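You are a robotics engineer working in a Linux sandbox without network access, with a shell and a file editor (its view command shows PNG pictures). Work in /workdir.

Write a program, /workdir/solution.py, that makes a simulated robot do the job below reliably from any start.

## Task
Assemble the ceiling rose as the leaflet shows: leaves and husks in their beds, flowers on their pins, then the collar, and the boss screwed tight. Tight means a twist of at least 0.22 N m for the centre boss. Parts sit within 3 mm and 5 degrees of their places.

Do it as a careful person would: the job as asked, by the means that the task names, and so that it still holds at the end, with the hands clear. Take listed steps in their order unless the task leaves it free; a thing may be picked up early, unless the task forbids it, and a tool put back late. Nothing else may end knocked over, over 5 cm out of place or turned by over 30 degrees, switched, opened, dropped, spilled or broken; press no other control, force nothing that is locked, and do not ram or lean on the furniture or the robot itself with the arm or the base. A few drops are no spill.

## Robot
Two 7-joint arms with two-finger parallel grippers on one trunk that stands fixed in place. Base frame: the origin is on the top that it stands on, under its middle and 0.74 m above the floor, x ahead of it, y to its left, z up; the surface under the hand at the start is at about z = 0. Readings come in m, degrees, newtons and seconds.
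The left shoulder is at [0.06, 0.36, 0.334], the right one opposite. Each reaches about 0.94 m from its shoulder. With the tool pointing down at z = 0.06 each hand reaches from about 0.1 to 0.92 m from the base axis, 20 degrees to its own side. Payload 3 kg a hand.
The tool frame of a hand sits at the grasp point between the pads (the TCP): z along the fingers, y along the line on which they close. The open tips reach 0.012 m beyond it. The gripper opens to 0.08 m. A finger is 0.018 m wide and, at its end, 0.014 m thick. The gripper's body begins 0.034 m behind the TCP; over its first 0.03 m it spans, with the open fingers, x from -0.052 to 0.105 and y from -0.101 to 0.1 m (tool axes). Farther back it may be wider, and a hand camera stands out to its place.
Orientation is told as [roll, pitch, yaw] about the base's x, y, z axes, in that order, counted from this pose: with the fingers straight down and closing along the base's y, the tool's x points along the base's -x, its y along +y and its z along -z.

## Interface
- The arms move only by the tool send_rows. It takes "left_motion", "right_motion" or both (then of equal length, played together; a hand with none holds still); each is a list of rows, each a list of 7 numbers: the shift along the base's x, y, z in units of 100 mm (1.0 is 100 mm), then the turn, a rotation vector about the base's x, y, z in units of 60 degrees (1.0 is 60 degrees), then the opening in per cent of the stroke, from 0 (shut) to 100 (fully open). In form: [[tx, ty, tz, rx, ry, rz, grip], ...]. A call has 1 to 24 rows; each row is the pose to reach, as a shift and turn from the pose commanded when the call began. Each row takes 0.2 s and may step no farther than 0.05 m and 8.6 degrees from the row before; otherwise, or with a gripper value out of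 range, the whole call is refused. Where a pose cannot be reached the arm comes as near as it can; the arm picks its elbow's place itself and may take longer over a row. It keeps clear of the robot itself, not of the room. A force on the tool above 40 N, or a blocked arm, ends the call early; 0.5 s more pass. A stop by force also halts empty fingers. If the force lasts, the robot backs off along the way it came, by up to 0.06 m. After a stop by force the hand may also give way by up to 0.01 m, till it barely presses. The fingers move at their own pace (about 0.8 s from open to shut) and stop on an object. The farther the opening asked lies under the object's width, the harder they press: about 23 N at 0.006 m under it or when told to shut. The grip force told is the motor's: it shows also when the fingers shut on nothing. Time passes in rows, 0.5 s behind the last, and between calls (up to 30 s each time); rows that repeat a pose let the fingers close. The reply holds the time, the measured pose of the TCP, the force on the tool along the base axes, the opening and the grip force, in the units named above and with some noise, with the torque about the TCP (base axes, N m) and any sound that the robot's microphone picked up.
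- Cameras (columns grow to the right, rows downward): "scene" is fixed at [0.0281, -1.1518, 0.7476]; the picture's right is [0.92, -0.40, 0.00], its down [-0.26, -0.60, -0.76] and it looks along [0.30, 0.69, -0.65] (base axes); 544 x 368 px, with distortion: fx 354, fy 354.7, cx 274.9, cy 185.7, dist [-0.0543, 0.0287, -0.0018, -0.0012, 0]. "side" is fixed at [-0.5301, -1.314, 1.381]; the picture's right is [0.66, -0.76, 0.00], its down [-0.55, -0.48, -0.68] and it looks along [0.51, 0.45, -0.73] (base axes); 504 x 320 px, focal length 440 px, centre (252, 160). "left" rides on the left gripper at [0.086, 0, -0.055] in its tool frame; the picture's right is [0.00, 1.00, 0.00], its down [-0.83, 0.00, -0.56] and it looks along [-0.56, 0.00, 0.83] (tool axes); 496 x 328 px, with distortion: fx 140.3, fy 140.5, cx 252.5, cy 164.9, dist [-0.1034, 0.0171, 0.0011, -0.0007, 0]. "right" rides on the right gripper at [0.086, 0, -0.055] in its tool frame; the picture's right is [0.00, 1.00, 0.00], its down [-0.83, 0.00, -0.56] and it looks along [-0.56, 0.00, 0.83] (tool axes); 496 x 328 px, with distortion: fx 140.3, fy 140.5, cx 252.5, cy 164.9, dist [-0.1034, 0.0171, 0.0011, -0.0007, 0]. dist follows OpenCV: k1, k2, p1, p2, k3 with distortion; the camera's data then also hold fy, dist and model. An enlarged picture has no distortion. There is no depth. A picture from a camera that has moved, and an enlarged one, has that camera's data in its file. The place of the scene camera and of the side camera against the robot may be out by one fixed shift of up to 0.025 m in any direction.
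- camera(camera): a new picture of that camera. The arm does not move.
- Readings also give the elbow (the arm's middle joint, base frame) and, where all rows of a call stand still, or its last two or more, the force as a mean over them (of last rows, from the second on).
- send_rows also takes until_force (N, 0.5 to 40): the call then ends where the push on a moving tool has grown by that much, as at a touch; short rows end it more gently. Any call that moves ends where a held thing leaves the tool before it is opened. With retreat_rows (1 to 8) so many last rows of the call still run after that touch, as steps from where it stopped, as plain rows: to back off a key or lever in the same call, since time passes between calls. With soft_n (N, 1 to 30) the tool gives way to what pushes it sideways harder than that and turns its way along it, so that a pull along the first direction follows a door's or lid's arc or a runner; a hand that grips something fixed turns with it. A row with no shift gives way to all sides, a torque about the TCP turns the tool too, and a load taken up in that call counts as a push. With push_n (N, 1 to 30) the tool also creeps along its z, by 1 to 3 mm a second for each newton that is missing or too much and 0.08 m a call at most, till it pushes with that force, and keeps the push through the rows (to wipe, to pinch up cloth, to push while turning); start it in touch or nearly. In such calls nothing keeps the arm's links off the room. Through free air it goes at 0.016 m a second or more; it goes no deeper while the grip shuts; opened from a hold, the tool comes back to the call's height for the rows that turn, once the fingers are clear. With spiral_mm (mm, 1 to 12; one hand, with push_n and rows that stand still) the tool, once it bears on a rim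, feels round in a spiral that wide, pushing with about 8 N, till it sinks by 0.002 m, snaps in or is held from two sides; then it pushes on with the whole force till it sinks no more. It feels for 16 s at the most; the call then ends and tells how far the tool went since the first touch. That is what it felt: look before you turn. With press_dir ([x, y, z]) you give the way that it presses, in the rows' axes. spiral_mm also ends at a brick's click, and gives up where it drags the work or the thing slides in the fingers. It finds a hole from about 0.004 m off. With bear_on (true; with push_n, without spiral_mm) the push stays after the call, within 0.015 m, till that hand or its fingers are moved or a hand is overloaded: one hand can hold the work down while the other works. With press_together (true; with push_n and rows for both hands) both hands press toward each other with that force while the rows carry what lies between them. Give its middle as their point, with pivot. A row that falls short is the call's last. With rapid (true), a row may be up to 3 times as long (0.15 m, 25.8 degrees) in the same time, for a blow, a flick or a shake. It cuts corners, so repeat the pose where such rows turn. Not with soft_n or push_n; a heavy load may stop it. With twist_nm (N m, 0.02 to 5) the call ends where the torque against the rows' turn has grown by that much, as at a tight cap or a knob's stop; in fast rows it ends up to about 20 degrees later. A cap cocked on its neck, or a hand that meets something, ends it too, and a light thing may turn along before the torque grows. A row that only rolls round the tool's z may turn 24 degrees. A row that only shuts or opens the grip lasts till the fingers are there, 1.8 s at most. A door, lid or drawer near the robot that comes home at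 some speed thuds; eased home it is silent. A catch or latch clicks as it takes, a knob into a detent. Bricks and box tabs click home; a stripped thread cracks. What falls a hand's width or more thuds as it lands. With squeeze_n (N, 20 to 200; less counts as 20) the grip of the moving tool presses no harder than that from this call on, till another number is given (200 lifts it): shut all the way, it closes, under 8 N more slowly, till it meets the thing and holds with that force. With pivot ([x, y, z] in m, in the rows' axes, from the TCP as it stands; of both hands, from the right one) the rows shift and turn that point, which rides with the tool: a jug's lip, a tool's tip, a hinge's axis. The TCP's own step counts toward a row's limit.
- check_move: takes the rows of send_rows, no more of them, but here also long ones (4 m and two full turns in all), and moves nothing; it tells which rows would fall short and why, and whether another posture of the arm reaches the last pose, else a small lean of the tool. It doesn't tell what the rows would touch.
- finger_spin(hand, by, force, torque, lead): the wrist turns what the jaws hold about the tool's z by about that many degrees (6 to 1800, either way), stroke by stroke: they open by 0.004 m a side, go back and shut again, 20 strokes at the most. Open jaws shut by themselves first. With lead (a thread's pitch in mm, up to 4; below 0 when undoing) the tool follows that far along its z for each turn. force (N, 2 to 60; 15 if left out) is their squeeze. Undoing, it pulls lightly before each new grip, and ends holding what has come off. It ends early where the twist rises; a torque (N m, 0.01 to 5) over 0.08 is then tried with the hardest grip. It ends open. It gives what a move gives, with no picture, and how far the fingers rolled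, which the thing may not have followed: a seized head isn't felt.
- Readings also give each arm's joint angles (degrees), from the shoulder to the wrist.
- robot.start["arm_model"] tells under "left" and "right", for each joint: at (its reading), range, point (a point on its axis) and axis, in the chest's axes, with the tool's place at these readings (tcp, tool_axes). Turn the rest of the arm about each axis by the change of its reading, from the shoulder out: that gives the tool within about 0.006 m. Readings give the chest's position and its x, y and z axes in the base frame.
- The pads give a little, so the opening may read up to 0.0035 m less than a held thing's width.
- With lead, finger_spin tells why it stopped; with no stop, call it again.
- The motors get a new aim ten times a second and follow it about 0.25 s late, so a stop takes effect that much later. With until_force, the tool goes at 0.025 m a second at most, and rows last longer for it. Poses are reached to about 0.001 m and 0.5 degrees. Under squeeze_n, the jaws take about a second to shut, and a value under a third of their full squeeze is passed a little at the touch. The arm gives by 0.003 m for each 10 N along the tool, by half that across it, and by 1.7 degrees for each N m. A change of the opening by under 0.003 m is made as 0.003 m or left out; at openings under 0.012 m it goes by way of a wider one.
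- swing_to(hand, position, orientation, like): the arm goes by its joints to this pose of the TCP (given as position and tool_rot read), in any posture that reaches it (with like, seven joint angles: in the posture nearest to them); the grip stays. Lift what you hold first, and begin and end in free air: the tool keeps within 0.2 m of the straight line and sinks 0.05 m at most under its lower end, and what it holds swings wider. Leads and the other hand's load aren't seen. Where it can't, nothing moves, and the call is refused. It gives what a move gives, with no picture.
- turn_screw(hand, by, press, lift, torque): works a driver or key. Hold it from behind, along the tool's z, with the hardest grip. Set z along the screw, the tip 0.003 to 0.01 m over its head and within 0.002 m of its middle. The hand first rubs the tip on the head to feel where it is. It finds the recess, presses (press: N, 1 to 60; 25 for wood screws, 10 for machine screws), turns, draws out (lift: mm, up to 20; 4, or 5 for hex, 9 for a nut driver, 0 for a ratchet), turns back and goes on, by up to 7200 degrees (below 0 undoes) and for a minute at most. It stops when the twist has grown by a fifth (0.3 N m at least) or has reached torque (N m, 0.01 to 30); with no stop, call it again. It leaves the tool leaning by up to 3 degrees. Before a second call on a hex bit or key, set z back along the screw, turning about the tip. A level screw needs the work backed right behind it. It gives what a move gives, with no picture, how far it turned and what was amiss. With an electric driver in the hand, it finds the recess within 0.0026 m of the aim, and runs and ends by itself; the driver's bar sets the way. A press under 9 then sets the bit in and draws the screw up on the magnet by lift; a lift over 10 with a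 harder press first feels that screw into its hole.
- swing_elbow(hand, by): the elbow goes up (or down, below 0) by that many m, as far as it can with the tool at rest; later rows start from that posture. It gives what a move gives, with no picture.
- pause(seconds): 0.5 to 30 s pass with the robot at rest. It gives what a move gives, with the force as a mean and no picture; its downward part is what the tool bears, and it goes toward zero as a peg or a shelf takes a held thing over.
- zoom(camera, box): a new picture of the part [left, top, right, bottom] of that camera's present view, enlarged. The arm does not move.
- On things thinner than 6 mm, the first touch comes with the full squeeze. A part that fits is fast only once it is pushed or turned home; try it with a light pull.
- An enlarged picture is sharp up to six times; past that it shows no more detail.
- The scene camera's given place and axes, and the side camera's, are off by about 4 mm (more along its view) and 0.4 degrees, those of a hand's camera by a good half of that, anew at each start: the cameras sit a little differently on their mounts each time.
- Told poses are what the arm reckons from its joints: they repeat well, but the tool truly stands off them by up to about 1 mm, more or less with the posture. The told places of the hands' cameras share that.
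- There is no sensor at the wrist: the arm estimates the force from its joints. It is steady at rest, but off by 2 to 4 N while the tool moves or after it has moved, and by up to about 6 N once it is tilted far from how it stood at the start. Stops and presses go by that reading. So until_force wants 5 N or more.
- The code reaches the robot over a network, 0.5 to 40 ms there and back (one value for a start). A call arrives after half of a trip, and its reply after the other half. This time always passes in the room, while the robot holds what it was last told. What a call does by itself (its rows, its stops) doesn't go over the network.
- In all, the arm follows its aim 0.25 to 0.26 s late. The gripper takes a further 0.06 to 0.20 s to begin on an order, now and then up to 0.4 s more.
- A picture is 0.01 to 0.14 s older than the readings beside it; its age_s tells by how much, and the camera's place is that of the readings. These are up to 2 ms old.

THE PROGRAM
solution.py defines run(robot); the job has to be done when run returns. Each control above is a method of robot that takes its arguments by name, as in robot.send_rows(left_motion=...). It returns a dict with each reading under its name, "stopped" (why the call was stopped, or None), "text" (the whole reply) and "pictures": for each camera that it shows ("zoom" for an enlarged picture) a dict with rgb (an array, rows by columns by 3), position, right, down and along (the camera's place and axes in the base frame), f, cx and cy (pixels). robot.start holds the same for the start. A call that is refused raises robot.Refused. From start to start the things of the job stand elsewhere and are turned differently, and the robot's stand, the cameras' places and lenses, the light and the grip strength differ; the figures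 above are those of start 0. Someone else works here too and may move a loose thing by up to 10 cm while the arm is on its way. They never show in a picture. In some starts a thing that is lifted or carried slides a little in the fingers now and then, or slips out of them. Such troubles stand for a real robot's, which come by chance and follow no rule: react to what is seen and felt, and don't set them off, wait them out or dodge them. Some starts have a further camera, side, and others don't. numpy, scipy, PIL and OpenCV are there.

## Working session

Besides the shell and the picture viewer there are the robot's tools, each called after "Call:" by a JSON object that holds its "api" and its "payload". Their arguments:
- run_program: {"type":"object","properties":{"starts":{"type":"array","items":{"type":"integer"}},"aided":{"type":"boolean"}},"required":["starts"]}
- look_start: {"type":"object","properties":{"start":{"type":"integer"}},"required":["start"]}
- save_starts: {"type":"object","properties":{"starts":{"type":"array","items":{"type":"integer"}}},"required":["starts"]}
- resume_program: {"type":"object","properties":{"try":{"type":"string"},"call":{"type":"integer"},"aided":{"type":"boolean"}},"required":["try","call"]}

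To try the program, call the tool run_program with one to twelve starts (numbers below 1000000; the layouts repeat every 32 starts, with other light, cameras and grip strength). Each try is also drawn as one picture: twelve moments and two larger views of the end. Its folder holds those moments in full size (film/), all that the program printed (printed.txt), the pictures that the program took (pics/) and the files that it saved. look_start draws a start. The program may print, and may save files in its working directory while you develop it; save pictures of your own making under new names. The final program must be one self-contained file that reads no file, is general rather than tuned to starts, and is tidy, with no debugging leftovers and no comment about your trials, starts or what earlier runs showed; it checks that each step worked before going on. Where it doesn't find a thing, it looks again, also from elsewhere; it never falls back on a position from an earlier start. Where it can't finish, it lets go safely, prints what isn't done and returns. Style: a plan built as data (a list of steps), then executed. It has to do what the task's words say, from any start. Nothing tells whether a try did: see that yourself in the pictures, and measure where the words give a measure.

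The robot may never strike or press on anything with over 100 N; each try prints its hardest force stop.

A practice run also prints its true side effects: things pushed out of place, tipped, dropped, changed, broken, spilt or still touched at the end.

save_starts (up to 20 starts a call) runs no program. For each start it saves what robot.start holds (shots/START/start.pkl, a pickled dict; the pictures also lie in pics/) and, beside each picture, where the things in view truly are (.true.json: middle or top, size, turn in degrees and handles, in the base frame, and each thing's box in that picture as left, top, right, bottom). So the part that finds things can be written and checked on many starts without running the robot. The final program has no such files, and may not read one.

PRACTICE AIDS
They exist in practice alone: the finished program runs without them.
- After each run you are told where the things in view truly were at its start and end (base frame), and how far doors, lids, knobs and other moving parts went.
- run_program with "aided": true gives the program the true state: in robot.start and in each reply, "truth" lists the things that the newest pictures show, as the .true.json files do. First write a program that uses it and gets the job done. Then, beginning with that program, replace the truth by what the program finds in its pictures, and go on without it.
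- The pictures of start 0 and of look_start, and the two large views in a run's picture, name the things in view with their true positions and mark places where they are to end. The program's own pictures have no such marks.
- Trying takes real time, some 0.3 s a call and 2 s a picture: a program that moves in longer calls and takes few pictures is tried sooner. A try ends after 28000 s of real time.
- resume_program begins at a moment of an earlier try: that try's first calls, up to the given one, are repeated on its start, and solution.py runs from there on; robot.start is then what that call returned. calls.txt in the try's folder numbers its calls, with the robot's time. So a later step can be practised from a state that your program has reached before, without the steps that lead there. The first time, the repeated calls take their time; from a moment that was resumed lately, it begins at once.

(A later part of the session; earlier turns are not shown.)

```bash
cd /workdir/dev; cat src/50_kin.py src/55_scene.py src/60_arm.py
```

```text
# ------------------------------------------------------------ the robot's body

SIDES = ("left", "right")
SHOULDER = {"left": np.array([0.06, 0.36, 0.334]), "right": np.array([0.06, -0.36, 0.334])}
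JOINT_SIGN = {"left": np.array([-1, 1, -1, 1, -1, 1, -1]), "right": np.ones(7)}
# The joints' ranges, without the postures in which the wrist is bent over backward.
JOINT_MIN = np.array([-164, -99, -164, 38, -125, -5, -209])
JOINT_MAX = np.array([164, 99, 164, 174, 125, 140, 119])
LINK_END = np.array([(0, 0, 0), (0, 0, 0), (0.0825, 0, 0.316), (-0.0825, 0, 0.384),
                     (0, 0, 0), (-0.088, 0, 0), (0, 0, 0.207)])
POINTING_DOWN = np.diag([-1.0, 1.0, -1.0])
CAMERA = frame((0.0855, 0, -0.055), rot(1, -34.2) @ rot(2, 90))    # in the tool's frame
FULL_OPENING = 0.08


def ball_table(rows):
    return np.array([(*middle, radius) for first, last, radius, count in rows
                     for middle in np.linspace(first, last, count)]) * MM


# Balls that stand for the links. Each row gives the first and the last middle
# (mm, from the link's end), the radius and the count.
LINK_BALLS = [ball_table(rows) for rows in (
    [((0, 0, -190), (0, -15, -90), 58, 3), ((0, -35, -40), (0, -70, 0), 60, 2)],
    [((0, 15, 0), (0, 70, 0), 60, 2), ((0, 40, 60), (0, 0, 130), 60, 2), ((0, 0, 185), (0, 0, 240), 57, 2)],
    [((-50, 25, -40), (0, 55, 0), 57, 2)],
    [((82, 0, -384), (82, -55, -384), 56, 2), ((32, -25, -344), (0, 0, -284), 57, 2)],
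    [((0, 0, -235), (0, 10, -200), 56, 2), ((0, 60, -150), (0, 85, -60), 38, 3), ((0, 78, 0), (0, 35, 0), 53, 2)],
    [((88, -5, 0), (43, 0, 0), 47, 2), ((0, 0, -45), (0, 0, 25), 47, 3)],
    [((0, 0, -135), (0, 45, -130), 44, 2)])]
HAND_BALLS = ball_table([
    ((0, -78, -62), (0, 78, -62), 26, 9), ((0, -75, -85), (0, 75, -85), 31, 6),
    ((89, 0, -64), (89, 0, -64), 23, 1), ((62, 0, -76), (42, 0, -85), 12, 2),
    *[((x, -96, -39), (x, 96, -39), 5, 17) for x in (-14, 0, 14)],
    *[((x, -14, z), (x, 14, z), 4, 3) for x, z in ((-34, -50), (-48, -50), (-48, -65), (-48, -80))]])
FINGER_BALLS = ball_table([
    *[((x, y, -4), (x, y, 9.5), 2, 4) for x in (-7, 0, 7) for y in (2, 12)],
    ((0, 13, -13), (0, 17, -26), 10, 2)])
# What the hand hides from its camera.
FINGER = np.concatenate([block((-10, 10), (0, 15), (12,)), block((-12, 12), (0, 28), (-20, -40))])
PALM = block((0, 20), (-105, 105), (-33, -50))


def skeleton(side, joints):
    """The axes and end points of the seven links, for an array of postures."""
    angles = np.asarray(joints, float) * JOINT_SIGN[side]
    axes, ends = [np.eye(3)], [SHOULDER[side]]
    for link in range(7):
        axes.append(axes[-1] @ rot(1 if link % 2 else 2, angles[..., link]))
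        ends.append(ends[-1] + axes[-1] @ LINK_END[link])
    return np.stack(axes[1:], axis=-3), np.stack(ends[1:], axis=-2)


def link_poses(side, joints):
    """The poses of the seven links; the last is the tool's."""
    axes, ends = skeleton(side, joints)
    poses = np.tile(np.eye(4), axes.shape[:-2] + (1, 1))
    poses[..., :3, :3], poses[..., :3, 3] = axes, ends
    return np.moveaxis(poses, -3, 0)


def arm_balls(poses, links=range(7)):
    return np.concatenate([carry_balls(poses[link], LINK_BALLS[link]) for link in links], axis=-2)


def finger_balls(opening):
    finger = FINGER_BALLS + (0, opening / 2, 0, 0)
    return np.concatenate([finger, finger * (1, -1, 1, 1)])


def joint_room(joints):
    """Degrees left to the nearest end of a joint's range."""
    return np.minimum(joints - JOINT_MIN, JOINT_MAX - joints).min(axis=-1)


def strain(joints):
    """How awkward postures are: twisted, or near the end of a joint's range."""
    twist = (joints - (0, 20, 0, 120, 0, 60, -45)) / (120, 90, 50, 90, 80, 90, 200)
    return (twist ** 2).sum(axis=-1) + 8 / np.maximum(joint_room(joints), 1)


def postures(side, pose):
    """All postures that reach a tool pose, sampled along the last joint's range."""
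    sign = JOINT_SIGN[side]
    q7 = np.arange(JOINT_MIN[6] + 3, JOINT_MAX[6] - 2, 2.0) * sign[6]
    hand = pose[:3, :3] @ rot(2, -q7)
    to_wrist = carry(pose, -LINK_END[6]) - hand @ LINK_END[5] - SHOULDER[side]
    upper, fore = length(LINK_END[2:4])
    crook = np.arcsin(LINK_END[2, 0] / upper) + np.arcsin(LINK_END[2, 0] / fore)
    seen = np.einsum("nji,nj->ni", hand, to_wrist)
    found = []
    with np.errstate(invalid="ignore"):
        elbow = np.arccos((upper ** 2 + fore ** 2 - length(to_wrist) ** 2) / (2 * upper * fore))
        q4 = 180 - np.degrees(elbow - crook)
        span = rot(1, -q4) @ LINK_END[2] + LINK_END[3]
        spread = np.arccos(span[:, 2] / np.hypot(seen[:, 0], seen[:, 2]))
        for wrist, shoulder in product((1, -1), repeat=2):
            q6 = (np.degrees(np.arctan2(-seen[:, 0], seen[:, 2]) + wrist * spread) + 90) % 360 - 90
            turned = np.einsum("nij,nj->ni", rot(1, q6), seen) / span[:, :1]
            q5 = np.degrees(np.arctan2(-turned[:, 1], turned[:, 0]))
            arm = hand @ rot(1, -q6) @ rot(2, -q5) @ rot(1, -q4)
            q1 = heading(shoulder * arm[:, :2, 2].T)
            q2 = shoulder * np.degrees(np.arccos(arm[:, 2, 2]))
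            q3 = heading(shoulder * (arm[:, 2, :2] * (-1, 1)).T)
            found.append(np.stack([q1, q2, q3, q4, q5, q6, q7], axis=1) * sign)
        found = np.concatenate(found)
        return found[joint_room(found) > 2]


def follow(side, joints, pose):
    """The postures that an array of postures passes into on a short way to a pose."""
    joints = np.array(joints, float)
    for _ in range(8):
        axes, ends = skeleton(side, joints)
        turn = Rotation.from_matrix(pose[:3, :3] @ np.swapaxes(axes[:, 6], 1, 2)).as_rotvec()
        miss = np.c_[pose[:3, 3] - ends[:, 6], turn / 4]
        if length(miss).max() < 0.3 * MM:
            break
        pivots = np.where(np.arange(7)[:, None] % 2, axes[..., 1], axes[..., 2])
        starts = ends - np.einsum("nlij,lj->nli", axes, LINK_END)
        rates = np.concatenate([np.cross(pivots, ends[:, 6:] - starts), pivots / 4], axis=2)
        stride = miss * np.minimum(1, 0.04 / np.maximum(length(miss), 1e-9))[:, None]
        stiff = np.swapaxes(rates, 1, 2) @ rates + 1e-5 * np.eye(6)
        joints += np.degrees(rates @ np.linalg.solve(stiff, stride[..., None]))[..., 0] * JOINT_SIGN[side]
    return joints, length(miss) < 2 * MM


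# ----------------------------------------------------------------- the scene

@dataclass(eq=False)
class Part:
    kind: Kind
    pose: np.ndarray

    def bulk(self):
        return [carry(self.pose, points) for points in self.kind.bulk]

    def middle(self):
        return np.concatenate(self.bulk()).mean(axis=0)

    def askew(self):
        """Whether it lies otherwise than upright on the table."""
        return tilt(self.pose) > 1 or self.pose[2, 3] > MM

    def grounded(self):
        """The part set exactly on the table, and upright, as far as it nearly lies so."""
        height = carry(self.pose, self.kind.surface)[..., 2].min()
        if height > 5 * MM:
            return self
        flat = frame(self.pose[:3, 3] * (1, 1, 0), rot(2, heading(self.pose[:, 0])))
        level = np.ptp(carry(self.pose, self.kind.surface[1])[:, 2]) < 7 * MM and tilt(self.pose) < 90
        return Part(self.kind, flat if level else raised(self.pose, -height))

    def skin(self):
        """Balls along the part's foot."""
        points = carry(self.pose, self.kind.surface[1, ::3])
        return np.c_[points, np.full(len(points), 3 * MM)]


@dataclass(eq=False)
class Place:
    """Where a part belongs on the plate."""
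    kind: Kind
    offset: np.ndarray


# What the robot keeps its hands away from: the arms' feet and the pole between them.
ROBOT_STAND = [Solid(points) for points in (
    *[drum(90, 150) + SHOULDER[side] * (1, 1, 0) for side in SIDES],
    *[block((-190, -30), (-105, 105), (0, 120)) + SHOULDER[side] * (1, 1, 0) for side in SIDES],
    *[block((-190, 15), (-105, 105), (0, 25)) + SHOULDER[side] * (1, 1, 0) for side in SIDES],
    np.concatenate([block((-60, 0), (-25, 25), (110,)), block((-200, -100), (-25, 25), (900,))]),
    drum(56, 70), block((-70, 80), (-29, 29), (55, 118)))]
TABLE = block((-1500, 1500), (-1500, 1500), (-500, 0))
# From the plate: what else stands on the bench, low at first and then taller.
NEIGHBOURS = [block((-500, 500), (550, 1500), (0, 40)), block((-500, 500), (630, 1500), (0, 300))]
UNSEEN_BACKDROP = [block((450, 1500), (-1500, 1500), (0, 280)), block((690, 1500), (-1500, 1500), (0, 1500))]


@dataclass
class Scene:
    """What is known of the table."""
    plate: np.ndarray = None
    leaflet: np.ndarray = None
    loose: list = field(default_factory=list)     # parts that wait
    filled: list = field(default_factory=list)    # places that hold their part

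    def add(self, part):
        """Take a loose part into the list, instead of any that was thought to lie there."""
        self.loose = [other for other in self.loose if apart(other.pose, part.pose) > 15 * MM] + [part]
        return part

    def forget(self, part):
        self.loose = [other for other in self.loose if other is not part]

    def in_work_area(self, pose):
        return -0.65 < pose[1, 3] - self.plate[1, 3] < 0.58

    def fittings(self):
        """Clouds of points, in the plate's frame, for all that stands up from it."""
        return PLATE_HUB + [carry(place.offset, points) for place in self.filled for points in place.kind.bulk]

    def due(self, place):
        """The part as it should lie in a place."""
        return Part(place.kind, self.plate @ place.offset)

    def solids(self, without=None):
        clouds = [TABLE] + [points for part in self.loose if part is not without for points in part.bulk()]
        clouds += UNSEEN_BACKDROP if self.leaflet is None else [carry(self.leaflet, points) for points in BACKDROP]
        if self.plate is not None:
            clouds += [carry(self.plate, points) for points in [PLATE_DISC] + PLATE_TRIM + self.fittings()]
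            clouds += [points + self.plate[:3, 3] for points in NEIGHBOURS]
        return [Solid(points) for points in clouds]


# ------------------------------------------------------------------ the arms

PARKED = np.array([10, -55, 0, 100, 0, 110, -45])
TOUCH = 8       # N
TIGHT = 0.35    # N m: what the boss needs, with a margin for the error of the reading


def ball_gap(balls, others):
    gaps = length(balls[..., :, None, :3] - others[..., None, :, :3]) - balls[..., 3:] - others[..., None, :, 3]
    return gaps.min(axis=(-1, -2))


class Arm:
    """One arm with its hand and its camera."""

    def __init__(self, robot, side, readings):
        self.robot, self.side, self.readings = robot, side, readings
        self.other = SIDES[1 - SIDES.index(side)]
        self.opening = FULL_OPENING
        self.mount = np.zeros(6)    # the camera's true pose, as a step from the told one
        self.cast = 0               # the tint that the camera gives to wood
        self.load = None            # the part in the hand, with its pose in the tool's frame

    def read(self, name):
        return np.array(self.readings[f"{self.side}_{name}"], float)

    @property
    def pose(self):
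        turn = Rotation.from_euler("xyz", self.read("tool_rot"), degrees=True)
        return frame(self.read("position"), turn.as_matrix() @ POINTING_DOWN)

    def call(self, control, **arguments):
        reply = getattr(self.robot, control)(**arguments)
        self.readings.update(reply)
        if self.load and (self.read("finger_gap") < 6 * MM or "left the tool" in str(reply["stopped"])):
            part, self.load = self.held(), None
            raise Lost(part, "has slipped out of the fingers")
        return reply

    def held(self):
        """The load where it is now."""
        return Part(self.load.kind, self.pose @ self.load.pose)

    def rows(self, way, stride=0.025):
        start = self.pose
        poses = [start]
        for pose in way:
            step = step_between(poses[-1], pose)
            count = int(max(length(step[:3]) * MM / stride, length(step[3:]) / 8)) + 1
            poses += between(poses[-1], pose, np.arange(1, count + 1) / count)
        if len(poses) > 24 and stride < 0.04:
            return self.rows(way, stride * 1.2)
        rows = [np.r_[(pose[:3, 3] - start[:3, 3]) * 10,
                      Rotation.from_matrix(pose[:3, :3] @ start[:3, :3].T).as_rotvec(degrees=True) / 60,
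                      100 * self.opening / FULL_OPENING].tolist() for pose in poses[1:] + poses[-1:]]
        return {f"{self.side}_motion": rows}

    def can_glide(self, *way):
        return "short" not in self.robot.check_move(**self.rows(way))["text"]

    def glide(self, *way, stride=0.025, **options):
        """Move straight through some poses; tell whether nothing stopped the hand."""
        return self.call("send_rows", **self.rows(way, stride), **options)["stopped"] is None

    def set_fingers(self, opening):
        self.opening = min(opening, FULL_OPENING)
        self.glide()

    def spin(self, degrees):
        """Turn the boss between the fingers. Tells what stopped it."""
        return str(self.call("finger_spin", hand=self.side, by=degrees, force=20, torque=TIGHT,
                             lead=float(np.copysign(THREAD_PITCH, degrees)))["stopped"])

    def swing(self, joints):
        pose = link_poses(self.side, joints)[6]
        angles = Rotation.from_matrix(pose[:3, :3] @ POINTING_DOWN).as_euler("xyz", degrees=True)
        try:
            reply = self.call("swing_to", hand=self.side, position=pose[:3, 3].tolist(),
                              orientation=angles.tolist(), like=np.asarray(joints, float).tolist())
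        except self.robot.Refused:
            return False
        if reply["stopped"]:
            raise Setback(f"the {self.side} arm was stopped on its way: {reply['stopped']}")
        return True

    def lead(self, joints):
        """Take the tool along the way that a swing to a posture would."""
        start = self.read("joint angles")
        poses = link_poses(self.side, np.linspace(start, joints, int(abs(joints - start).max() / 4) + 2))[6]
        return all(self.can_glide(*way) and self.glide(*way) for way in np.array_split(poses[1:], len(poses) // 8 + 1))

    def room(self, joints, solids, other_joints=PARKED):
        """The gaps that postures leave between the arm and the scene, and to the rest of the robot."""
        poses = link_poses(self.side, joints)
        links = arm_balls(poses, range(2, 7))
        outer = np.concatenate([links, carry_balls(poses[6], HAND_BALLS)], axis=-2)
        column = arm_balls(poses, range(2))[..., :9, :]
        other = link_poses(self.other, other_joints)
        other = np.concatenate([arm_balls(other), carry_balls(other[6], np.r_[HAND_BALLS[:16], [(0, 0, 0, 0.05)]])])
        return clearance(links + (0, 0, 0, 0.01), solids), np.min([
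            clearance(outer, ROBOT_STAND), ball_gap(outer[..., 11:36, :], column) - 0.012,
            ball_gap(outer[..., :36, :], other) - 0.045], axis=0)

    def way_is_free(self, goal, solids, wary):
        """Whether the straight way of the joints to a posture keeps clear of everything.

        Where an end of the way is tight, a wary way has to gain room from there on.
        """
        start = self.read("joint angles")
        span = abs(goal - start).max()
        path = np.linspace(start, goal, int(span / 2.5) + 3)
        hand = np.concatenate([HAND_BALLS, finger_balls(self.read("finger_gap"))])
        tools = link_poses(self.side, path)[6]
        gaps = [*self.room(path, solids, self.readings[f"{self.other}_joint angles"]),
                clearance(carry_balls(tools, hand), solids + ROBOT_STAND)]
        if self.load:
            gaps.append(clearance(carry_balls(tools, self.load.skin()), solids + ROBOT_STAND))
        gaps = np.min(gaps, axis=0)
        gain = np.linspace(0, span, len(path)) * 0.6 * MM * wary
        return np.all(gaps > np.minimum(np.minimum(gaps[0] + gain, gaps[-1] + gain[::-1]), AMPLE) - 4 * MM)

    def way_out(self, joints):
        """Postures that lead from a given one up into free air."""
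        pose = link_poses(self.side, joints)[6]
        outward = (pose[:3, 3] - SHOULDER[self.side]) * (1, 1, 0)
        stops = [joints]
        for height in (0.04, 0.1, 0.2):
            shift = unit(outward) * np.clip(0.42 - length(outward), -height, height) + (0, 0, height)
            higher, reached = follow(self.side, stops[-1:], frame(shift) @ pose)
            if reached[0] and joint_room(higher[0]) > 1:
                stops.append(higher[0])
        bearing = np.clip(heading(outward) * JOINT_SIGN[self.side][0], -70, 50)
        return stops + [np.array([bearing, -25, 0, 128, 0, 77, joints[6]])]

    def travel(self, goal, solids):
        """Go to a posture, as directly as is safe."""
        stops = self.way_out(goal) + self.way_out(self.read("joint angles"))[:0:-1]
        while stops:
            for move, wary, index in product((self.swing, self.lead), (True, False), range(len(stops))):
                if self.way_is_free(stops[index], solids, wary) and move(stops[index]):
                    stops = stops[:index]
                    break
            else:
                raise Setback(f"the {self.side} arm finds no free way")

    def picture(self, points):
        """An enlarged picture that just holds some points, as far as the camera sees them."""
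        lens = self.robot.start["pictures"][self.side]
        seen = carry(inverse(self.pose @ CAMERA), points)
        flat = np.clip(seen[:, :2] / np.maximum(seen[:, 2:], 0.01), (-1.6, -1.2), (1.6, 0.75))
        k1, k2 = lens.get("dist", (0, 0))[:2]
        square = (flat ** 2).sum(axis=1, keepdims=True)
        pixels = flat * (1 + k1 * square + k2 * square ** 2) * lens["f"] + (lens["cx"], lens["cy"])
        whole = np.array(lens["rgb"].shape[1::-1], float)
        size = whole * np.clip((np.ptp(pixels, axis=0) / whole).max(), 1 / 6, 0.9)
        corner = np.clip((pixels.min(axis=0) + pixels.max(axis=0) - size) / 2, 0, whole - size)
        reply = self.robot.zoom(camera=self.side, box=np.r_[corner, corner + size].tolist())
        view = View(reply["pictures"]["zoom"], self.mount, self.cast)
        finger = FINGER + (0, self.read("finger_gap") / 2, 0)
        view.hidden = view.cover(carry(self.pose, points) for points in (finger, finger * (1, -1, 1), PALM))
        return view
```

```bash
cd /workdir/dev; cat src/70_plan.py src/90_run.py
```

```text
# ------------------------------------------------------- choosing how to grasp

PITCHES = (0, 10, -10, 20, -20, 30, -30, 42, 52, 60)    # leans of the hand that raise its camera
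HOVER = 0.105
EASY = 14    # the cost up to which a move is made without a search for a better one


@dataclass
class Grasp:
    pose: np.ndarray       # of the tool, in the frame of the held part
    width: float
    cost: float
    onset: np.ndarray      # of the tool, in the part's frame before the fingers close
    span: float            # the least opening there


@dataclass
class Reach:
    """How an arm comes down to a pose of its tool."""
    way: list             # poses, from the hover down
    opening: float
    joints: np.ndarray    # at the hover
    cost: float


@dataclass
class Move:
    arm: Arm
    part: Part
    grasp: Grasp
    goal: np.ndarray
    pick: Reach
    cost: float


def hand_pose(turn, pitch, tips, setback=0):
    """The tool's pose with its pads over the origin and their lowest corners at some height (mm)."""
    axes = rot(2, turn) @ rot(1, pitch) @ POINTING_DOWN
    pad = rot(2, turn) @ (setback, 0, tips + 9 * abs(axes[2]).sum())
    return frame((pad - 2.5 * axes[:, 2]) * MM, axes)


def neat_grasps(kind):
    """Grasps that take a part as it lies."""
    for (x, turn, setback, width, tips, cost), pitch in product(kind.grips, PITCHES):
        pose = frame((x * MM, 0, 0)) @ hand_pose(turn, pitch, tips, setback * np.sign(pitch))
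        yield Grasp(pose, width * MM, cost + abs(pitch) / 12, pose, width * MM)


def rough_grasps(kind):
    """Grasps for tight corners, in which the closing fingers shift and turn the part."""
    turns = range(-45, 46, 15) if kind.repeats == 1 else (-10, 0, 10)
    for grasp, shift, turn in product(neat_grasps(kind), range(-24, 25, 6), turns):
        pivot = frame(grasp.pose[:3, 3])
        onset = spun(pivot, turn) @ inverse(pivot) @ grasp.pose @ frame((0, shift * MM, 0))
        foot = carry(inverse(onset), kind.surface[1])
        span = 2 * abs(foot[length(foot[:, ::2]) < 0.04, 1]).max()
        if span < FULL_OPENING - 6 * MM:
            yield Grasp(grasp.pose, grasp.width, grasp.cost + abs(shift) / 6 + abs(turn) / 10, onset, span)


def way_down(pose, kind):
    hover = frame(pose[:3, 2] * (-0.06, -0.06, 0)) @ raised(pose, HOVER)
    return [hover, raised(pose, kind.entry * MM), pose]


def alike(pose, kind):
    """All poses in which a part looks the same as in the given one."""
    return [spun(pose, turn * 360 / kind.repeats) for turn in range(kind.repeats)]


class Planner:
    """Finds ways to handle one part in the scene as it stands."""

    def __init__(self, scene, part, mishaps):
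        self.kind, self.solids, self.mishaps = part.kind, scene.solids(without=part), mishaps
        self.plate, self.known = scene.plate, {}

    def finger_room(self, pose, width):
        """The best opening around a part, and the gap that the hand then leaves."""
        way = way_down(pose, self.kind)
        poses = np.array(between(*way[:2], (0, 0.5)) + between(*way[1:], (0, 0.5, 1)))
        openings = np.minimum(width + np.array([20, 12, 6]) * MM, FULL_OPENING)
        fingers = np.array([carry_balls(poses, finger_balls(opening)) for opening in openings])
        gaps = np.minimum(clearance(fingers, self.solids), clearance(fingers, ROBOT_STAND) + 4 * MM).min(axis=1)
        best = np.argmax(np.minimum(gaps, 3 * MM) + 0.03 * openings)
        return openings[best], min(4 * gaps[best], clearance(carry_balls(poses, HAND_BALLS), self.solids).min())

    def reach(self, arm, pose, width):
        key = (arm.side, width, *np.round(pose[:3].ravel() + 1e-5, 3))
            self.known[key] = self.work_out(arm, pose, width)

    def work_out(self, arm, pose, width):
        joints = postures(arm.side, pose)
        if not len(joints):
            return None
        opening, gap = self.finger_room(pose, width)
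        if gap < 2 * MM:
            return None
        joints = joints[np.argsort(strain(joints))[:36:3]]
        way = way_down(pose, self.kind)
        path, reached = [], True
        for stop in way[::-1]:
            joints, arrived = follow(arm.side, joints, stop)
            reached &= arrived & (joint_room(joints) > 1)
            path.append(joints)
        gaps, own_gaps = np.min(arm.room(np.array(path), self.solids), axis=1)
        gaps = np.minimum(gaps, gap)
        costs = (strain(np.array(path)).max(axis=0) + 10 * MM / np.maximum(gaps, MM)
                 + np.maximum(18 - own_gaps / MM, 0) / 2)
        costs[~reached | (gaps < MM) | (own_gaps < 0)] = np.inf
        for side, other in self.mishaps:
            costs += (side == arm.side) * 12 / (1 + (length(step_between(pose, other)) / 15) ** 2)
        best = costs.argmin()
        return Reach(way, opening, joints[best], costs[best]) if np.isfinite(costs[best]) else None

    def move(self, arms, part, goals, grasps=None):
        """The best way for one arm to take a part and set it down in one of some poses."""
        best = None
        for grasp, arm in product(self.roomy(part, neat_grasps(self.kind)) if grasps is None else grasps, arms):
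            if best and best.cost < grasp.cost + 5:
                break
            pick = self.reach(arm, part.pose @ grasp.onset, grasp.span)
            for goal in goals if pick else ():
                put = self.reach(arm, goal @ grasp.pose, grasp.width)
                if put:
                    cost = grasp.cost + pick.cost + put.cost + abs(put.joints - pick.joints).max() / 200
                    if not best or cost < best.cost:
                        best = Move(arm, part, grasp, goal, pick, cost)
        return best

    def roomy(self, part, grasps):
        """Those grasps of a part that leave room for the hand, the handiest first."""
        grasps = sorted(grasps, key=lambda grasp: grasp.cost)
        hands = carry_balls([part.pose @ grasp.onset for grasp in grasps], HAND_BALLS)
        return [grasp for grasp, gap in zip(grasps, clearance(hands, self.solids + ROBOT_STAND)) if gap > 2 * MM]

    def best_reach(self, arm, poses, width):
        reaches = [self.reach(arm, pose, width) for pose in poses]
        return min(filter(None, reaches), key=lambda reach: reach.cost, default=None)

    def free_spots(self):
        """Poses on the table with room all round, the handiest first."""
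        spots = block(range(200, 601, 40), range(-560, 481, 40), (0,)) + (0, self.plate[1, 3], 0)
        radius = length(self.kind.surface[..., :2]).max() + 0.025
        balls = np.c_[spots + (0, 0, 0.02), np.full(len(spots), radius)]
        gaps = clearance(balls[:, None], self.solids[1:] + ROBOT_STAND)
        costs = length(spots - (0.4, 0.4 * self.plate[1, 3], 0)) - 5 * gaps
        return [[frame(spots[index], rot(2, turn)) for turn in range(0, 360, 30)]
                for index in np.argsort(costs) if gaps[index] > 0][:12:3]

    def relay(self, arms, part, goals, grasps):
        """A move to a spot on the table from which the part can be brought to one of the goals."""
        grasps = list(islice((grasp for grasp in self.roomy(part, grasps)
                              if any(self.reach(arm, part.pose @ grasp.onset, grasp.span) for arm in arms)), 20))
        found = []
        for poses in self.free_spots():
            while poses and not (found and found[-1].cost < EASY):
                move = self.move(arms, part, poses, grasps)
                if not move:
                    break
                onward = self.move(arms, Part(self.kind, move.goal), goals)
                if onward:
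                    move.cost = max(move.cost, onward.cost)
                    found.append(move)
                poses = [pose for pose in poses if pose is not move.goal]
            if found:
                return min(found, key=lambda move: move.cost)
        return None

    def way_aside(self, arms, arm, width, goals):
        """How an arm sets its load down on the table, if possible within reach of the goals."""
        fallback = None
        for poses in self.free_spots():
            reaches = [self.reach(arm, pose @ inverse(arm.load.pose), width) for pose in poses]
            for reach in sorted(filter(None, reaches), key=lambda reach: reach.cost):
                if self.move(arms, Part(self.kind, reach.way[-1] @ arm.load.pose), goals):
                    return reach
                fallback = fallback or reach
        return fallback


# Where a camera looks at the plate from: bearing, distance, height, and the hand's turn from the bearing.
CAMERA_STATIONS = [(270, 0.1, 0.22, 180), (315, 0.17, 0.26, 270), (0, 0.08, 0.42, 180), (45, 0.17, 0.26, 90),
                   (90, 0.1, 0.22, 180), (90, 0.17, 0.26, 270), (270, 0.17, 0.26, 90), (180, 0.1, 0.22, 180),
                   (45, 0.11, 0.25, 180), (135, 0.12, 0.36, 180), (315, 0.11, 0.25, 180), (90, 0.2, 0.3, 90)]


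def viewpoint(arm, eye, target, turns, solids):
    """The posture that puts an arm's camera at eye with a free sight of target, or None."""
    aim = Rotation.align_vectors([unit(np.subtract(target, eye))], [(0, 0, -1)])[0].as_matrix()
    found = []
    for turn in turns:
        axes = aim @ rot(2, turn) @ rot(1, 20) @ POINTING_DOWN
        pose = frame(eye - axes @ CAMERA[:3, 3], axes)
        hand = carry_balls(pose, np.concatenate([HAND_BALLS, finger_balls(FULL_OPENING)]))
        if clearance(hand, solids + ROBOT_STAND) >= AMPLE:
            found += list(postures(arm.side, pose))
    found = np.array(sorted(found, key=strain)[:60:3]).reshape(-1, 7)
    found = found[np.min(arm.room(found, solids), axis=0) > 0.02] if len(found) else found
    return found[0] if len(found) and strain(found[0]) < 7 else None


# ------------------------------------------------------------------- the plan

@dataclass
class Step:
    title: str
    action: object
    details: tuple = ()
    tries: int = 3


def make_plan():
    def place(kind, bearing, radius, height, turn):
        return Place(kind, frame(rot(2, bearing) @ (radius, 0, height) * MM, rot(2, turn)))

    places = ([place(LEAF, sector, 82, SEAT, sector) for sector in SECTORS]
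              + [place(HUSK, sector + 30, 79, SEAT, sector + 30) for sector in SECTORS]
              + [place(FLOWER, sector + 30, PIN_RADIUS, SEAT, 0) for sector in SECTORS])
    collar, boss = place(COLLAR, 0, 0, HUB_TOP + 0.5, 0), place(BOSS, 0, 0, THREAD_START, 0)
    return [Step("lift the hands", Job.lift_hands),
            Step("find the backplate", Job.locate_plate),
            Step("find the leaflet", Job.locate_leaflet),
            *[Step(f"check the {side} camera", Job.check_camera, (side,)) for side in SIDES],
            Step("measure the leaflet", Job.locate_leaflet),
            Step("find the parts", Job.survey),
            *[Step(f"fit {place.kind.name} {count % 6 + 1}", Job.fit_part, (place,), tries=8)
              for count, place in enumerate(places)],
            Step("check leaves, husks and flowers", Job.inspect, (places,), tries=6),
            Step("fit the collar", Job.fit_part, (collar,), tries=8),
            Step("set the boss on the stud", Job.fit_part, (boss,), tries=8),
            Step("screw the boss tight", Job.screw_boss, (boss,)),
            Step("check the whole rose", Job.inspect, (places + [collar, boss],))]


def carry_out(job, step):
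    lost = None
    for _ in range(step.tries):
        try:
            if lost:
                job.look_around(lost.pose[:3, 3])
                lost = None
            step.action(job, *step.details)
            return True
        except (Setback, Lost) as setback:
            print(f"{step.title}: {setback}")
            lost = getattr(setback, "part", None)
    return False


def run(robot):
    job, plan = Job(robot), make_plan()
    while plan and carry_out(job, plan[0]):
        plan.pop(0)
    carry_out(job, Step("clear the hands", Job.clear_hands))
    if plan:
        print("Not done: " + "; ".join(step.title for step in plan))
```

```bash
cd /workdir/dev; cat src/80_job.py
```

```text
# ------------------------------------------------------------------- the work

def nearest(poses, pose):
    """The one of some poses that is turned most like the given one."""
    return min(poses, key=lambda other: length(step_between(pose, other)[3:]))


class Job:
    """The steps of the job. Each checks its own result and raises Setback if that is wrong."""

    def __init__(self, robot):
        readings = dict(robot.start)
        self.arms = [Arm(robot, side, readings) for side in SIDES]
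        self.scene = Scene()
        self.mishaps = []    # arms and tool poses that have gone wrong
        self.surveys = 0

    # Moving and looking

    def go(self, arm, joints):
        solids = self.scene.solids()
        for other in self.arms:
            if other is not arm and abs(other.read("joint angles") - PARKED).max() > 10:
                other.travel(PARKED, solids)
        arm.travel(joints, solids)

    def hover(self, arm, reach):
        try:
            self.go(arm, reach.joints)
        except Setback:
            self.mishaps.append((arm.side, reach.way[-1]))
            raise
        arm.opening = 0 if arm.load else FULL_OPENING
        arm.glide(reach.way[0])

    def look_from(self, eye, target, points, turns=(0, 180), arms=None):
        """A view of some points from the given eye, or None if no camera gets there."""
        solids = self.scene.solids()
        for arm in arms or sorted(self.arms, key=lambda arm: length(SHOULDER[arm.side] - eye)):
            joints = viewpoint(arm, np.array(eye), target, turns, solids)
            if joints is not None:
                try:
                    self.go(arm, joints)
                except Setback:
                    continue
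                arm.set_fingers(0 if arm.load else FULL_OPENING)
                return arm.picture(points)
        return None

    def note_parts(self, view):
        """Bring the list of loose parts up to date with a view."""
        scene = self.scene
        for part in find_parts(view.without([carry(scene.plate, PLATE_DISC), carry(scene.leaflet, BACKDROP[0])])):
            if scene.in_work_area(part.pose):
                scene.add(part)

    def note_part(self, arm, part):
        """The part as the hand that hovers over it sees it."""
        spot = part.pose[:3, 3]
        view = arm.picture(ring(100, 0) + spot)
        self.scene.forget(part)
        self.note_parts(view)
        pose = find_again(view, part)
        if pose is None:
            self.look_around(spot)
            raise Setback(f"a {part.kind.name} is not where it was")
        return self.scene.add(Part(part.kind, pose))

    def note_plate(self, view):
        plate = find_plate(view, self.scene.plate, 3, 0, self.scene.fittings())
        if plate is None:
            self.locate_plate()
            raise Setback("the plate is not where it was")
        self.scene.plate = plate

    def note_load(self, arm):
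        """Measure how the part lies in the hand. Tells whether that worked."""
        view = arm.picture(carry(arm.held().pose, np.concatenate(arm.load.kind.bulk) * 1.2))
        pose = find_in_hand(view, arm.pose, arm.load, arm.read("finger_gap"))
        if pose is not None:
            arm.load.pose = pose
        return pose is not None

    # Taking stock

    def lift_hands(self):
        for arm in self.arms:
            if not arm.glide(raised(arm.pose, max(0.4 - arm.pose[2, 3], 0))):
                raise Setback(f"the {arm.side} hand does not rise")

    def locate_plate(self):
        for y in (-0.15, 0.25, -0.5):
            view = self.look_from((0.33, y, 0.5), (0.33, y, 0), block((100, 560), (-520, 520), (0,)) + (0, y, 0))
            middle = spot_plate(view) if view else None
            if middle is None:
                continue
            view = self.look_from(middle + (0, -np.copysign(0.15, middle[1]), 0.36), middle,
                                  ring(170, FLOOR) + middle, turns=range(0, 360, 90))
            axes = np.eye(3) if self.scene.plate is None else self.scene.plate[:3, :3]
            plate = find_plate(view, frame(middle, axes), 12, 30, self.scene.fittings()) if view else None
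            if plate is not None:
                self.scene.plate = plate
                return
        raise Setback("the backplate is not to be seen")

    def locate_leaflet(self):
        middle = self.scene.plate[:3, 3]
        for y in (0, 0.1, -0.1):
            view = self.look_from(middle + (0.1, y, 0.48), middle + (0.2, 0, 0),
                                  block((100, 350), (-300, 300), (0, 100)) + middle)
            self.scene.leaflet = find_leaflet(view, self.scene.plate) if view else None
            if self.scene.leaflet is not None:
                return
        raise Setback("the leaflet is not to be seen")

    def check_camera(self, side):
        """Find how a hand's camera sits on its mount, from views of the plate from several sides."""
        arm, plate = self.arms[SIDES.index(side)], self.scene.plate
        views = []
        for bearing, distance, height, turn in CAMERA_STATIONS:
            eye = plate[:3, 3] + rot(2, bearing) @ (distance, 0, height)
            target = plate[:3, 3] if turn == 180 else eye * (1, 1, 0)
            view = self.look_from(eye, target, carry(plate, ring(145, FLOOR)), [bearing + turn], [arm])
            if view:
                views.append(view)
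            if len(views) == 6:
                break
        arm.mount, self.scene.plate = true_mount(views, plate)

    def survey(self):
        """Look over the table on both sides of the plate, each time from other places."""
        middle = self.scene.plate[:3, 3] + rot(2, 130 * self.surveys) @ (0.06 * bool(self.surveys), 0, 0)
        self.surveys += 1
        for row, y in enumerate((-0.45, -0.15, 0.15, 0.45)):
            for eye, x in ((-0.05, -0.15), (0.1, 0.18))[::(-1) ** row]:
                self.look_over(middle + (x, y, 0), middle + (eye, y, 0.5))

    def look_over(self, spot, eye):
        view = self.look_from(eye, spot, block((-240, 240), (-250, 250), (0,)) + spot)
        if view:
            self.note_parts(view)

    def look_around(self, spot):
        self.look_over(spot * (1, 1, 0), (np.clip(spot[0], 0.28, 0.45), spot[1], 0.45))

    # Handling the parts

    def choose(self, place):
        """The next thing to do toward filling a place: a move there, or to a better spot on the table."""
        scene, goals = self.scene, alike(self.scene.plate @ place.offset, place.kind)
        parts = sorted((part for part in scene.loose if part.kind is place.kind),
                       key=lambda part: apart(part.pose, goals[0]))
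        planners, found = [(part, Planner(scene, part, self.mishaps)) for part in parts], []
        for part, planner in planners:
            found += filter(None, [planner.move(self.arms, part, goals)])
            if found and found[-1].cost < EASY:
                return found[-1]
        best = min(found, key=lambda move: move.cost, default=None)
        for grasps, (part, planner) in product((neat_grasps, rough_grasps), planners):
            relay = planner.relay(self.arms, part, goals, grasps(place.kind))
            if relay and not (best and best.cost < relay.cost + 4):
                best = relay
            if best and best.cost < EASY + 6:
                break
        if not best:
            self.survey()
            raise Setback(f"no {place.kind.name} was to be had")
        return best

    def lower(self, arm, pose, kind):
        """Come down to a pose from its hover, ever slower. Tells whether nothing was in the way."""
        hover, entry, _ = way_down(pose, kind)
        if not arm.can_glide(hover, entry, pose):
            self.mishaps.append((arm.side, pose))
            raise Setback(f"the {arm.side} arm does not reach down there")
        return (arm.glide(hover, *between(hover, entry, [0.6]), stride=0.012)
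                and arm.glide(entry, stride=0.005, until_force=TOUCH)
                and arm.glide(pose, stride=0.0025, until_force=TOUCH))

    def rise(self, arm, kind):
        arm.glide(*way_down(arm.pose, kind)[1::-1], stride=0.012)

    def pick(self, move):
        arm, grasp, kind = move.arm, move.grasp, move.part.kind
        self.hover(arm, move.pick)
        part = self.note_part(arm, move.part)
        pose = nearest([pose @ grasp.onset for pose in alike(part.pose, kind)], arm.pose)
        opening, gap = Planner(self.scene, part, self.mishaps).finger_room(pose, grasp.span)
        if gap < MM or length(step_between(arm.pose, pose)[3:]) > 16:
            raise Setback(f"a {kind.name} has to be taken another way")
        arm.set_fingers(opening)
        if self.lower(arm, pose, kind):
            arm.set_fingers(0)
            if abs(arm.read("finger_gap") - grasp.width) < 6 * MM:
                arm.load = Part(kind, inverse(arm.pose) @ pose @ inverse(grasp.pose))
                self.scene.forget(part)
                self.rise(arm, kind)
                return
        arm.set_fingers(opening)
        self.rise(arm, kind)
        self.mishaps.append((arm.side, pose))
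        raise Setback(f"the fingers did not get hold of a {kind.name}")

    def let_go(self, arm, opening):
        """Release the load and rise from it. Gives the part as it should now lie."""
        part, arm.load = self.scene.add(arm.held()), None
        arm.set_fingers(min(opening, arm.read("finger_gap") + 9 * MM))
        self.rise(arm, part.kind)
        arm.set_fingers(FULL_OPENING)
        return part

    def misfit(self, part, place):
        """The step from its place to a part."""
        return step_between(nearest(alike(self.scene.plate @ place.offset, place.kind), part.pose), part.pose)

    def insert(self, arm, place):
        """Lower the load from the hover into its place. Tells whether it has gone in."""
        kind = place.kind
        goal = nearest(alike(self.scene.plate @ place.offset, kind), arm.held().pose)
        self.lower(arm, raised(goal, -0.3 * MM) @ inverse(arm.load.pose), kind)
        if kind.repeats > 1 and 4 < self.misfit(arm.held(), place)[2] < kind.entry:
            arm.glide(push_n=TOUCH, spiral_mm=3, press_dir=[0, 0, -1])
        self.note_load(arm)
        misfit = self.misfit(arm.held(), place)
        if misfit[2] > 3:
            return False
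        if abs(misfit[5]) > 1.2 and kind in (FLOWER, COLLAR):
            arm.glide(spun(arm.held().pose, -misfit[5]) @ inverse(arm.load.pose), until_force=TOUCH)
        return True

    def seat(self, arm, place):
        """Bring the load to its place and let go there; or keep it, if it does not go in."""
        for _ in range(3):
            goals = alike(self.scene.plate @ place.offset, place.kind)
            reach = Planner(self.scene, arm.load, self.mishaps).best_reach(
                arm, [goal @ inverse(arm.load.pose) for goal in goals], arm.read("finger_gap") + MM)
            if not reach or reach.cost > 2 * EASY:
                return
            self.hover(arm, reach)
            self.note_plate(arm.picture(carry(goals[0], ring(85, 0))).without(arm.held().bulk()))
            if not self.note_load(arm):
                return
            if self.insert(arm, place):
                self.scene.forget(self.let_go(arm, reach.opening))
                self.scene.filled.append(place)
                self.check_place(place, arm.picture(carry(goals[0], ring(85, 0))))
                return
            self.rise(arm, place.kind)
        self.mishaps.append((arm.side, reach.way[-1]))

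    def seen_in(self, place, view):
        """The part that a view shows in or about a place, or None."""
        due = self.scene.due(place)
        others = [self.scene.due(other) for other in self.scene.filled]
        nearer = [points for other in others for points in other.bulk()
                  if length(points.mean(axis=0) - view.pose[:3, 3]) < length(due.middle() - view.pose[:3, 3]) - 0.015]
        pose = find_again(view.without(nearer), due)
        return None if pose is None else Part(place.kind, pose)

    def sits_right(self, part, place):
        misfit = self.misfit(part, place)
        return length(misfit[:2]) < 2.5 and (abs(misfit[5]) < 3.5 or place.kind is BOSS)

    def views_of(self, spot, radius):
        """Close views of a spot from one side after another."""
        for bearing in (90, 270, 180, 0):
            eye = spot + rot(2, bearing) @ (0.05, 0, 0.15 + radius * MM)
            view = self.look_from(eye, spot, ring(radius, 0) + spot, range(0, 360, 45))
            if view:
                yield view

    def check_place(self, place, view):
        """Make sure that a place holds its part, if need be with further views."""
        found = None
        for view in chain([view], islice(self.views_of(self.scene.due(place).pose[:3, 3], 85), 2)):
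            self.note_plate(view)
            found = self.seen_in(place, view) or found
            if found and self.sits_right(found, place):
                return
        self.scene.filled.remove(place)
        if not found:
            raise Lost(self.scene.due(place), "is not in its place")
        self.scene.add(found)
        raise Setback(f"a {place.kind.name} does not sit right")

    def inspect(self, places):
        """Make sure that all of some places still hold their parts."""
        for place in places:
            self.fit_part(place)
        view = next(self.views_of(self.scene.plate[:3, 3], PLATE_RADIUS + 10), None)
        if not view:
            raise Setback("no camera gets over the plate")
        for place in places:
            self.check_place(place, view)

    def set_aside(self, arm, goals=()):
        """Put the load on a free spot of the table, if possible one from which it can reach a goal."""
        load = arm.load
        reach = Planner(self.scene, load, self.mishaps).way_aside(self.arms, arm, arm.read("finger_gap") + MM, goals)
        if not reach:
            raise Setback(f"there is no room to put a {load.kind.name} down")
        goal = reach.way[-1] @ load.pose
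        self.hover(arm, reach)
        self.note_load(arm)
        self.lower(arm, goal @ inverse(load.pose), load.kind)
        self.let_go(arm, reach.opening).pose = goal

    def fit_part(self, place):
        for _ in range(4):
            if place in self.scene.filled:
                return
            arm, relay = next((arm for arm in self.arms if arm.load), None), False
            if not arm:
                move = self.choose(place)
                self.pick(move)
                arm, relay = move.arm, move.goal[2, 3] < MM
            if not relay:
                self.seat(arm, place)
            if arm.load:
                self.set_aside(arm, alike(self.scene.plate @ place.offset, place.kind))
        raise Setback(f"the {place.kind.name} does not go into its place")

    def screw_boss(self, place):
        """Run the boss down its thread and tighten it."""
        self.fit_part(place)
        boss = self.scene.due(place)
        planner = Planner(replace(self.scene, filled=self.scene.filled[:-1]), boss, self.mishaps)
        grips = [pose @ hand_pose(0, 0, 9) for pose in alike(boss.pose, BOSS)]
        reaches = {arm: planner.best_reach(arm, grips, 37 * MM) for arm in self.arms}
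        arm = min(filter(reaches.get, self.arms), key=lambda arm: reaches[arm].cost, default=None)
        if not arm:
            raise Setback("no hand reaches the boss from above")
        self.hover(arm, reaches[arm])
        self.note_plate(arm.picture(carry(boss.pose, ring(85, 0))))
        grip = self.scene.due(place).pose @ inverse(boss.pose) @ reaches[arm].way[-1]
        arm.set_fingers(reaches[arm].opening)
        tight = self.lower(arm, grip, BOSS) and any("twist" in arm.spin(1800) for _ in range(5))
        self.rise(arm, BOSS)
        arm.set_fingers(FULL_OPENING)
        view = arm.picture(carry(boss.pose, ring(85, 0)))
        self.note_plate(view)
        height = boss_height(view, self.scene.plate)
        if height is None:
            self.check_place(place, view)
            raise Setback("the boss's height is not to be seen")
        place.offset[2, 3] = height * MM
        if not tight or height > COLLAR_TOP + 3:
            self.mishaps.append((arm.side, grip))
            raise Setback("the boss is not tight on the collar")

    def clear_hands(self):
        for arm in self.arms:
            if arm.load:
                self.set_aside(arm)
        self.go(self.arms[0], PARKED)
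```

```bash
cd /workdir/dev; cat rec.py dv.py mkres.py exp9.py ed.py; ls; ls ../runs | tail -40
```

```text
# ---- development recorder
import pickle,sys,time,traceback
LOG=[];TR=[];_S={}
np.set_printoptions(suppress=True,precision=1,linewidth=200)
def tr(*a): TR.append(f"{_S['job'].arms[0].readings['time_s']:.0f}s #{_S.get('n',0)} "+' '.join(str(x) for x in a))
def _wrap(cls,name,after=None,before=None):
    f=getattr(cls,name)
    def g(self,*a,**k):
        b=before(self,*a,**k) if before else None
        r=f(self,*a,**k)
        if after: after(self,r,b,*a,**k)
        return r
    setattr(cls,name,g)
def _state():
    sc=_S['job'].scene
    return dict(mounts={a.side:a.mount for a in _S['job'].arms},plate=sc.plate,leaflet=sc.leaflet,loose=[(p.kind.name,p.pose) for p in sc.loose],filled=[(p.kind.name,p.offset) for p in sc.filled])
class _Rob:
    def __init__(s,r): s._r=r;s.start=r.start;s.Refused=r.Refused
    def __getattr__(s,n):
        def f(**k):
            _S['n']=_S.get('n',0)+1
            try: r=getattr(s._r,n)(**k)
            except s.Refused as e: tr('REFUSED',n,str(e)[:150],np.array(k.get('like',[])));raise
            if n=='zoom': _S['pic']=r['pictures']['zoom'];_S['truth']=r.get('truth')
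            x=[l for l in r['text'].split('\n') if not l.startswith(('left_','right_','left joints','right joints','chest','time','every row','stops so far','stopped in'))]
            if n!='zoom' and (x or r.get('stopped')): tr(n,str(r.get('stopped'))[:95],x)
            return r
        return f
def _pic(arm,v,b,*a,**k):
    fr=sys._getframe(2);tag=fr.f_code.co_name+'<'+fr.f_back.f_code.co_name
    LOG.append(dict(tag=tag,side=arm.side,pic=_S['pic'],mount=arm.mount,hidden=np.packbits(v.hidden),tool=arm.pose,gap=float(arm.read('finger_gap')),load=arm.load and (arm.load.kind.name,arm.load.pose),points=a[0],truth=_S['truth'],n=_S['n'],q={s:arm.readings[s+'_joint angles'] for s in SIDES},**_state()))
_wrap(Arm,'picture',_pic)
_wrap(Job,'__init__',lambda s,*a:_S.update(job=s))
_wrap(Job,'check_camera',lambda s,r,b,side:tr('mount',side,s.arms[SIDES.index(side)].mount.round(2).tolist(),s.scene.plate[:2,3]/MM,round(heading(s.scene.plate[:,0]),2)))
_wrap(Job,'survey',lambda s,*a:tr('survey',[sum(p.kind is k for p in s.scene.loose) for k in KINDS]))
_wrap(Job,'choose',lambda s,m,*a:tr('==',m.part.kind.name,m.arm.side,m.part.pose[:2,3]/MM,'->',m.goal[:3,3]/MM,'pitch',round(np.degrees(np.arcsin(m.grasp.pose[2,0]))),'ROUGH'*(m.grasp.onset is not m.grasp.pose),'cost',round(m.cost,1)))
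_wrap(Job,'note_load',lambda s,r,b,arm,*a,**k:tr(f' load p{len(LOG)-1}',r,step_between(np.eye(4),arm.load.pose@inverse(b)),'gap',arm.read('finger_gap')/MM),lambda s,arm,*a,**k:arm.load.pose)
_wrap(Job,'note_plate',lambda s,r,b,*a:tr(f' plate p{len(LOG)-1}',step_between(b,s.scene.plate)[[0,1,2,5]]),lambda s,*a:s.scene.plate)
_wrap(Job,'lower',lambda s,r,b,arm,pose,*a:tr(' lower',r,(arm.pose[:3,3]-pose[:3,3])/MM,'F',arm.read('force')-b),lambda s,arm,*a:arm.read('force'))
_wrap(Arm,'set_fingers',lambda s,r,b,o:o==0 and tr(' shut',s.read('finger_gap')/MM,s.read('gripper_force')))
_wrap(Job,'seen_in',lambda s,r,b,pl,v:tr(f' SEATED {pl.kind.name} p{len(LOG)-1}',r and s.misfit(r,pl)[[0,1,5]],'' if r and s.sits_right(r,pl) else 'WRONG'))
_wrap(Job,'note_part',lambda s,r,b,arm,p:tr(f' part p{len(LOG)-1}',step_between(p.pose,r.pose)[[0,1,5]]))
_run=run;_print=print
def print(*a): tr('PRINT',*a);_print(*a)
def run(robot):
    try:
        _run(_Rob(robot))
        if 'extra' in globals(): extra(_S['job'])
    except Exception: tr('CRASH',traceback.format_exc());_print('CRASH',traceback.format_exc()[-150:])
    finally:
        tr('cpu',round(time.process_time()));pickle.dump(LOG,open('log.pkl','wb'));open('trace.txt','w').write('\n'.join(TR)+'\n')
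from prod import *
import pickle
from lg import mont
def load(run):
    L=pickle.load(open(f'/workdir/runs/{run}/log.pkl','rb'))
    if L and 'cast' not in L[0]:
        C={}
        for e in L:
            if 'check_camera' in e['tag']:
                v=rv(dict(e,cast=0)).without([carry(e['plate'],PLATE_DISC)]);C.setdefault(e['side'],[]).append(np.median(v.tint[v.hidden==0]))
        for e in L: e['cast']=np.median(C[e['side']])
    return L
def mkview(e,mount=np.zeros(6)):
    T=e[2];return View(dict(position=T[:3,3],right=T[:3,0],down=T[:3,1],along=T[:3,2],f=e[3],cx=e[4][0],cy=e[4][1],rgb=e[5]),mount)
def grey(a,lo,hi): return np.repeat(np.clip((a-lo)/(hi-lo)*255,0,255).astype(np.uint8)[...,None],3,2)
def dots(im,px,col=(0,255,0)):
    for u,v in np.round(px).astype(int):
        if 0<=u<im.shape[1] and 0<=v<im.shape[0]: im[v,u]=col
    return im
KIND={k.name:k for k in KINDS}
def rv(e):
    v=View(e['pic'],e['mount'],e['cast']);v.hidden=np.unpackbits(e['hidden'])[:v.shape[0]*v.shape[1]].reshape(v.shape);v.rgb=(255*(e['pic']['rgb']/255.)**.75).astype(np.uint8);return v
def scene_of(e): return Scene(e['plate'],e['leaflet'],[Part(KIND[k],p) for k,p in e['loose']],[Place(KIND[k],p) for k,p in e['filled']])
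def overlay(v,model,pose,reach=.8,col=(0,255,0)):
    dots(v.rgb,in_sight(v,model,pose)[1],(255,0,0));dots(v.rgb,trace(v,model,pose,reach)[1],col);return v.rgb
rvg=rv
def _rvg(e):
    v=rv(e);sc=scene_of(e)
    if sc.plate is not None: v.gold=v.cover([carry(sc.plate,drum(PLATE_RADIUS-3,FLOOR))])>v.cover(sc.on_plate()[2:])
    return v
# mkres.py RUN LOGINDEX : writes res.py, which restores the job's state of that picture
from dv import *
import base64
L=load(sys.argv[1]);i=int(sys.argv[2]);e=L[i]
st={k:e[k] for k in ('plate','leaflet','loose','filled','load','side')}
st['mounts']={x['side']:x['mount'] for x in L}
if 'mounts' in e: st['mounts']=e['mounts']
open('res.py','w').write(f'''
import base64
_ST=pickle.loads(base64.b64decode({base64.b64encode(pickle.dumps(st))!r}))
def restore(robot):
    robot.start['pictures']={{c:robot._r.camera(camera=c)['pictures'][c] for c in SIDES}}
    job=Job(robot);K={{k.name:k for k in KINDS}};s=_ST
    job.scene=Scene(s['plate'],s['leaflet'],[Part(K[k],p) for k,p in s['loose']],[Place(K[k],p) for k,p in s['filled']])
    for a in job.arms:
        a.mount=s['mounts'][a.side];a.opening=float(a.read('finger_gap'))
        if s['load'] and a.side==s['side']: a.load=Part(K[s['load'][0]],s['load'][1]);a.opening=0
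    return job
''')
print('call',e['n'],e['tag'])
def _run(robot):
    job=Job(robot);bad=0
    for st in make_plan():
        st.tries=min(st.tries,5)
        if not carry_out(job,st): print('FAILED',st.title);bad+=1
        if bad>2: break
    job.clear_hands()
def sub(f,*pairs):
    p='/workdir/dev/'+(f if f.endswith('.py') else 'src/'+f+'.py');s=open(p).read()
    for a,b in zip(pairs[::2],pairs[1::2]):
        if isinstance(a,tuple):
            i=s.index(a[0]);j=s.index(a[1],i+1) if a[1] else len(s);s=s[:i]+b+s[j:]
        else:
            assert s.count(a)==1,(s.count(a),a);s=s.replace(a,b)
    open(p,'w').write(s)
ba.py
body.py
build.sh
dv.py
ed.py
exp1.py
exp10.py
exp11.py
exp2.py
exp3.py
exp4.py
exp5.py
exp6.py
exp7.py
exp8.py
exp9.py
guard.py
kin.py
l2.py
layout.py
lg.py
mkres.py
mock.py
mont.py
montage.py
orc.py
orc2.py
plantest.py
plate_cams.pkl
platefit.py
prod.py
rec.py
refine.py
refplate.py
res.py
shapefit.py
show.py
shp.py
smoke.py
src
t1.py
t10.py
t11.py
t12.py
t13.py
t14.py
t15.py
t16.py
t17.py
t18.py
t19.py
t2.py
t20.py
t21.py
t22.py
t3.py
t4.py
t5.py
t6.py
t7.py
t8.py
t9.py
vt.py
006_start29
007_start29
008_start0
008_start8
009_start27
010_start27
011_start27
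012_start27
013_start29
014_start1
014_start15
014_start16
014_start3
014_start31
014_start7
015_start16
015_start7
016_start39
016_start40
016_start44
016_start48
016_start50
016_start57
016_start59
016_start61
017_start39
017_start40
017_start44
017_start48
017_start50
017_start57
017_start59
017_start61
018_start13
018_start17
018_start19
018_start20
018_start22
019_start59
020_start61
```

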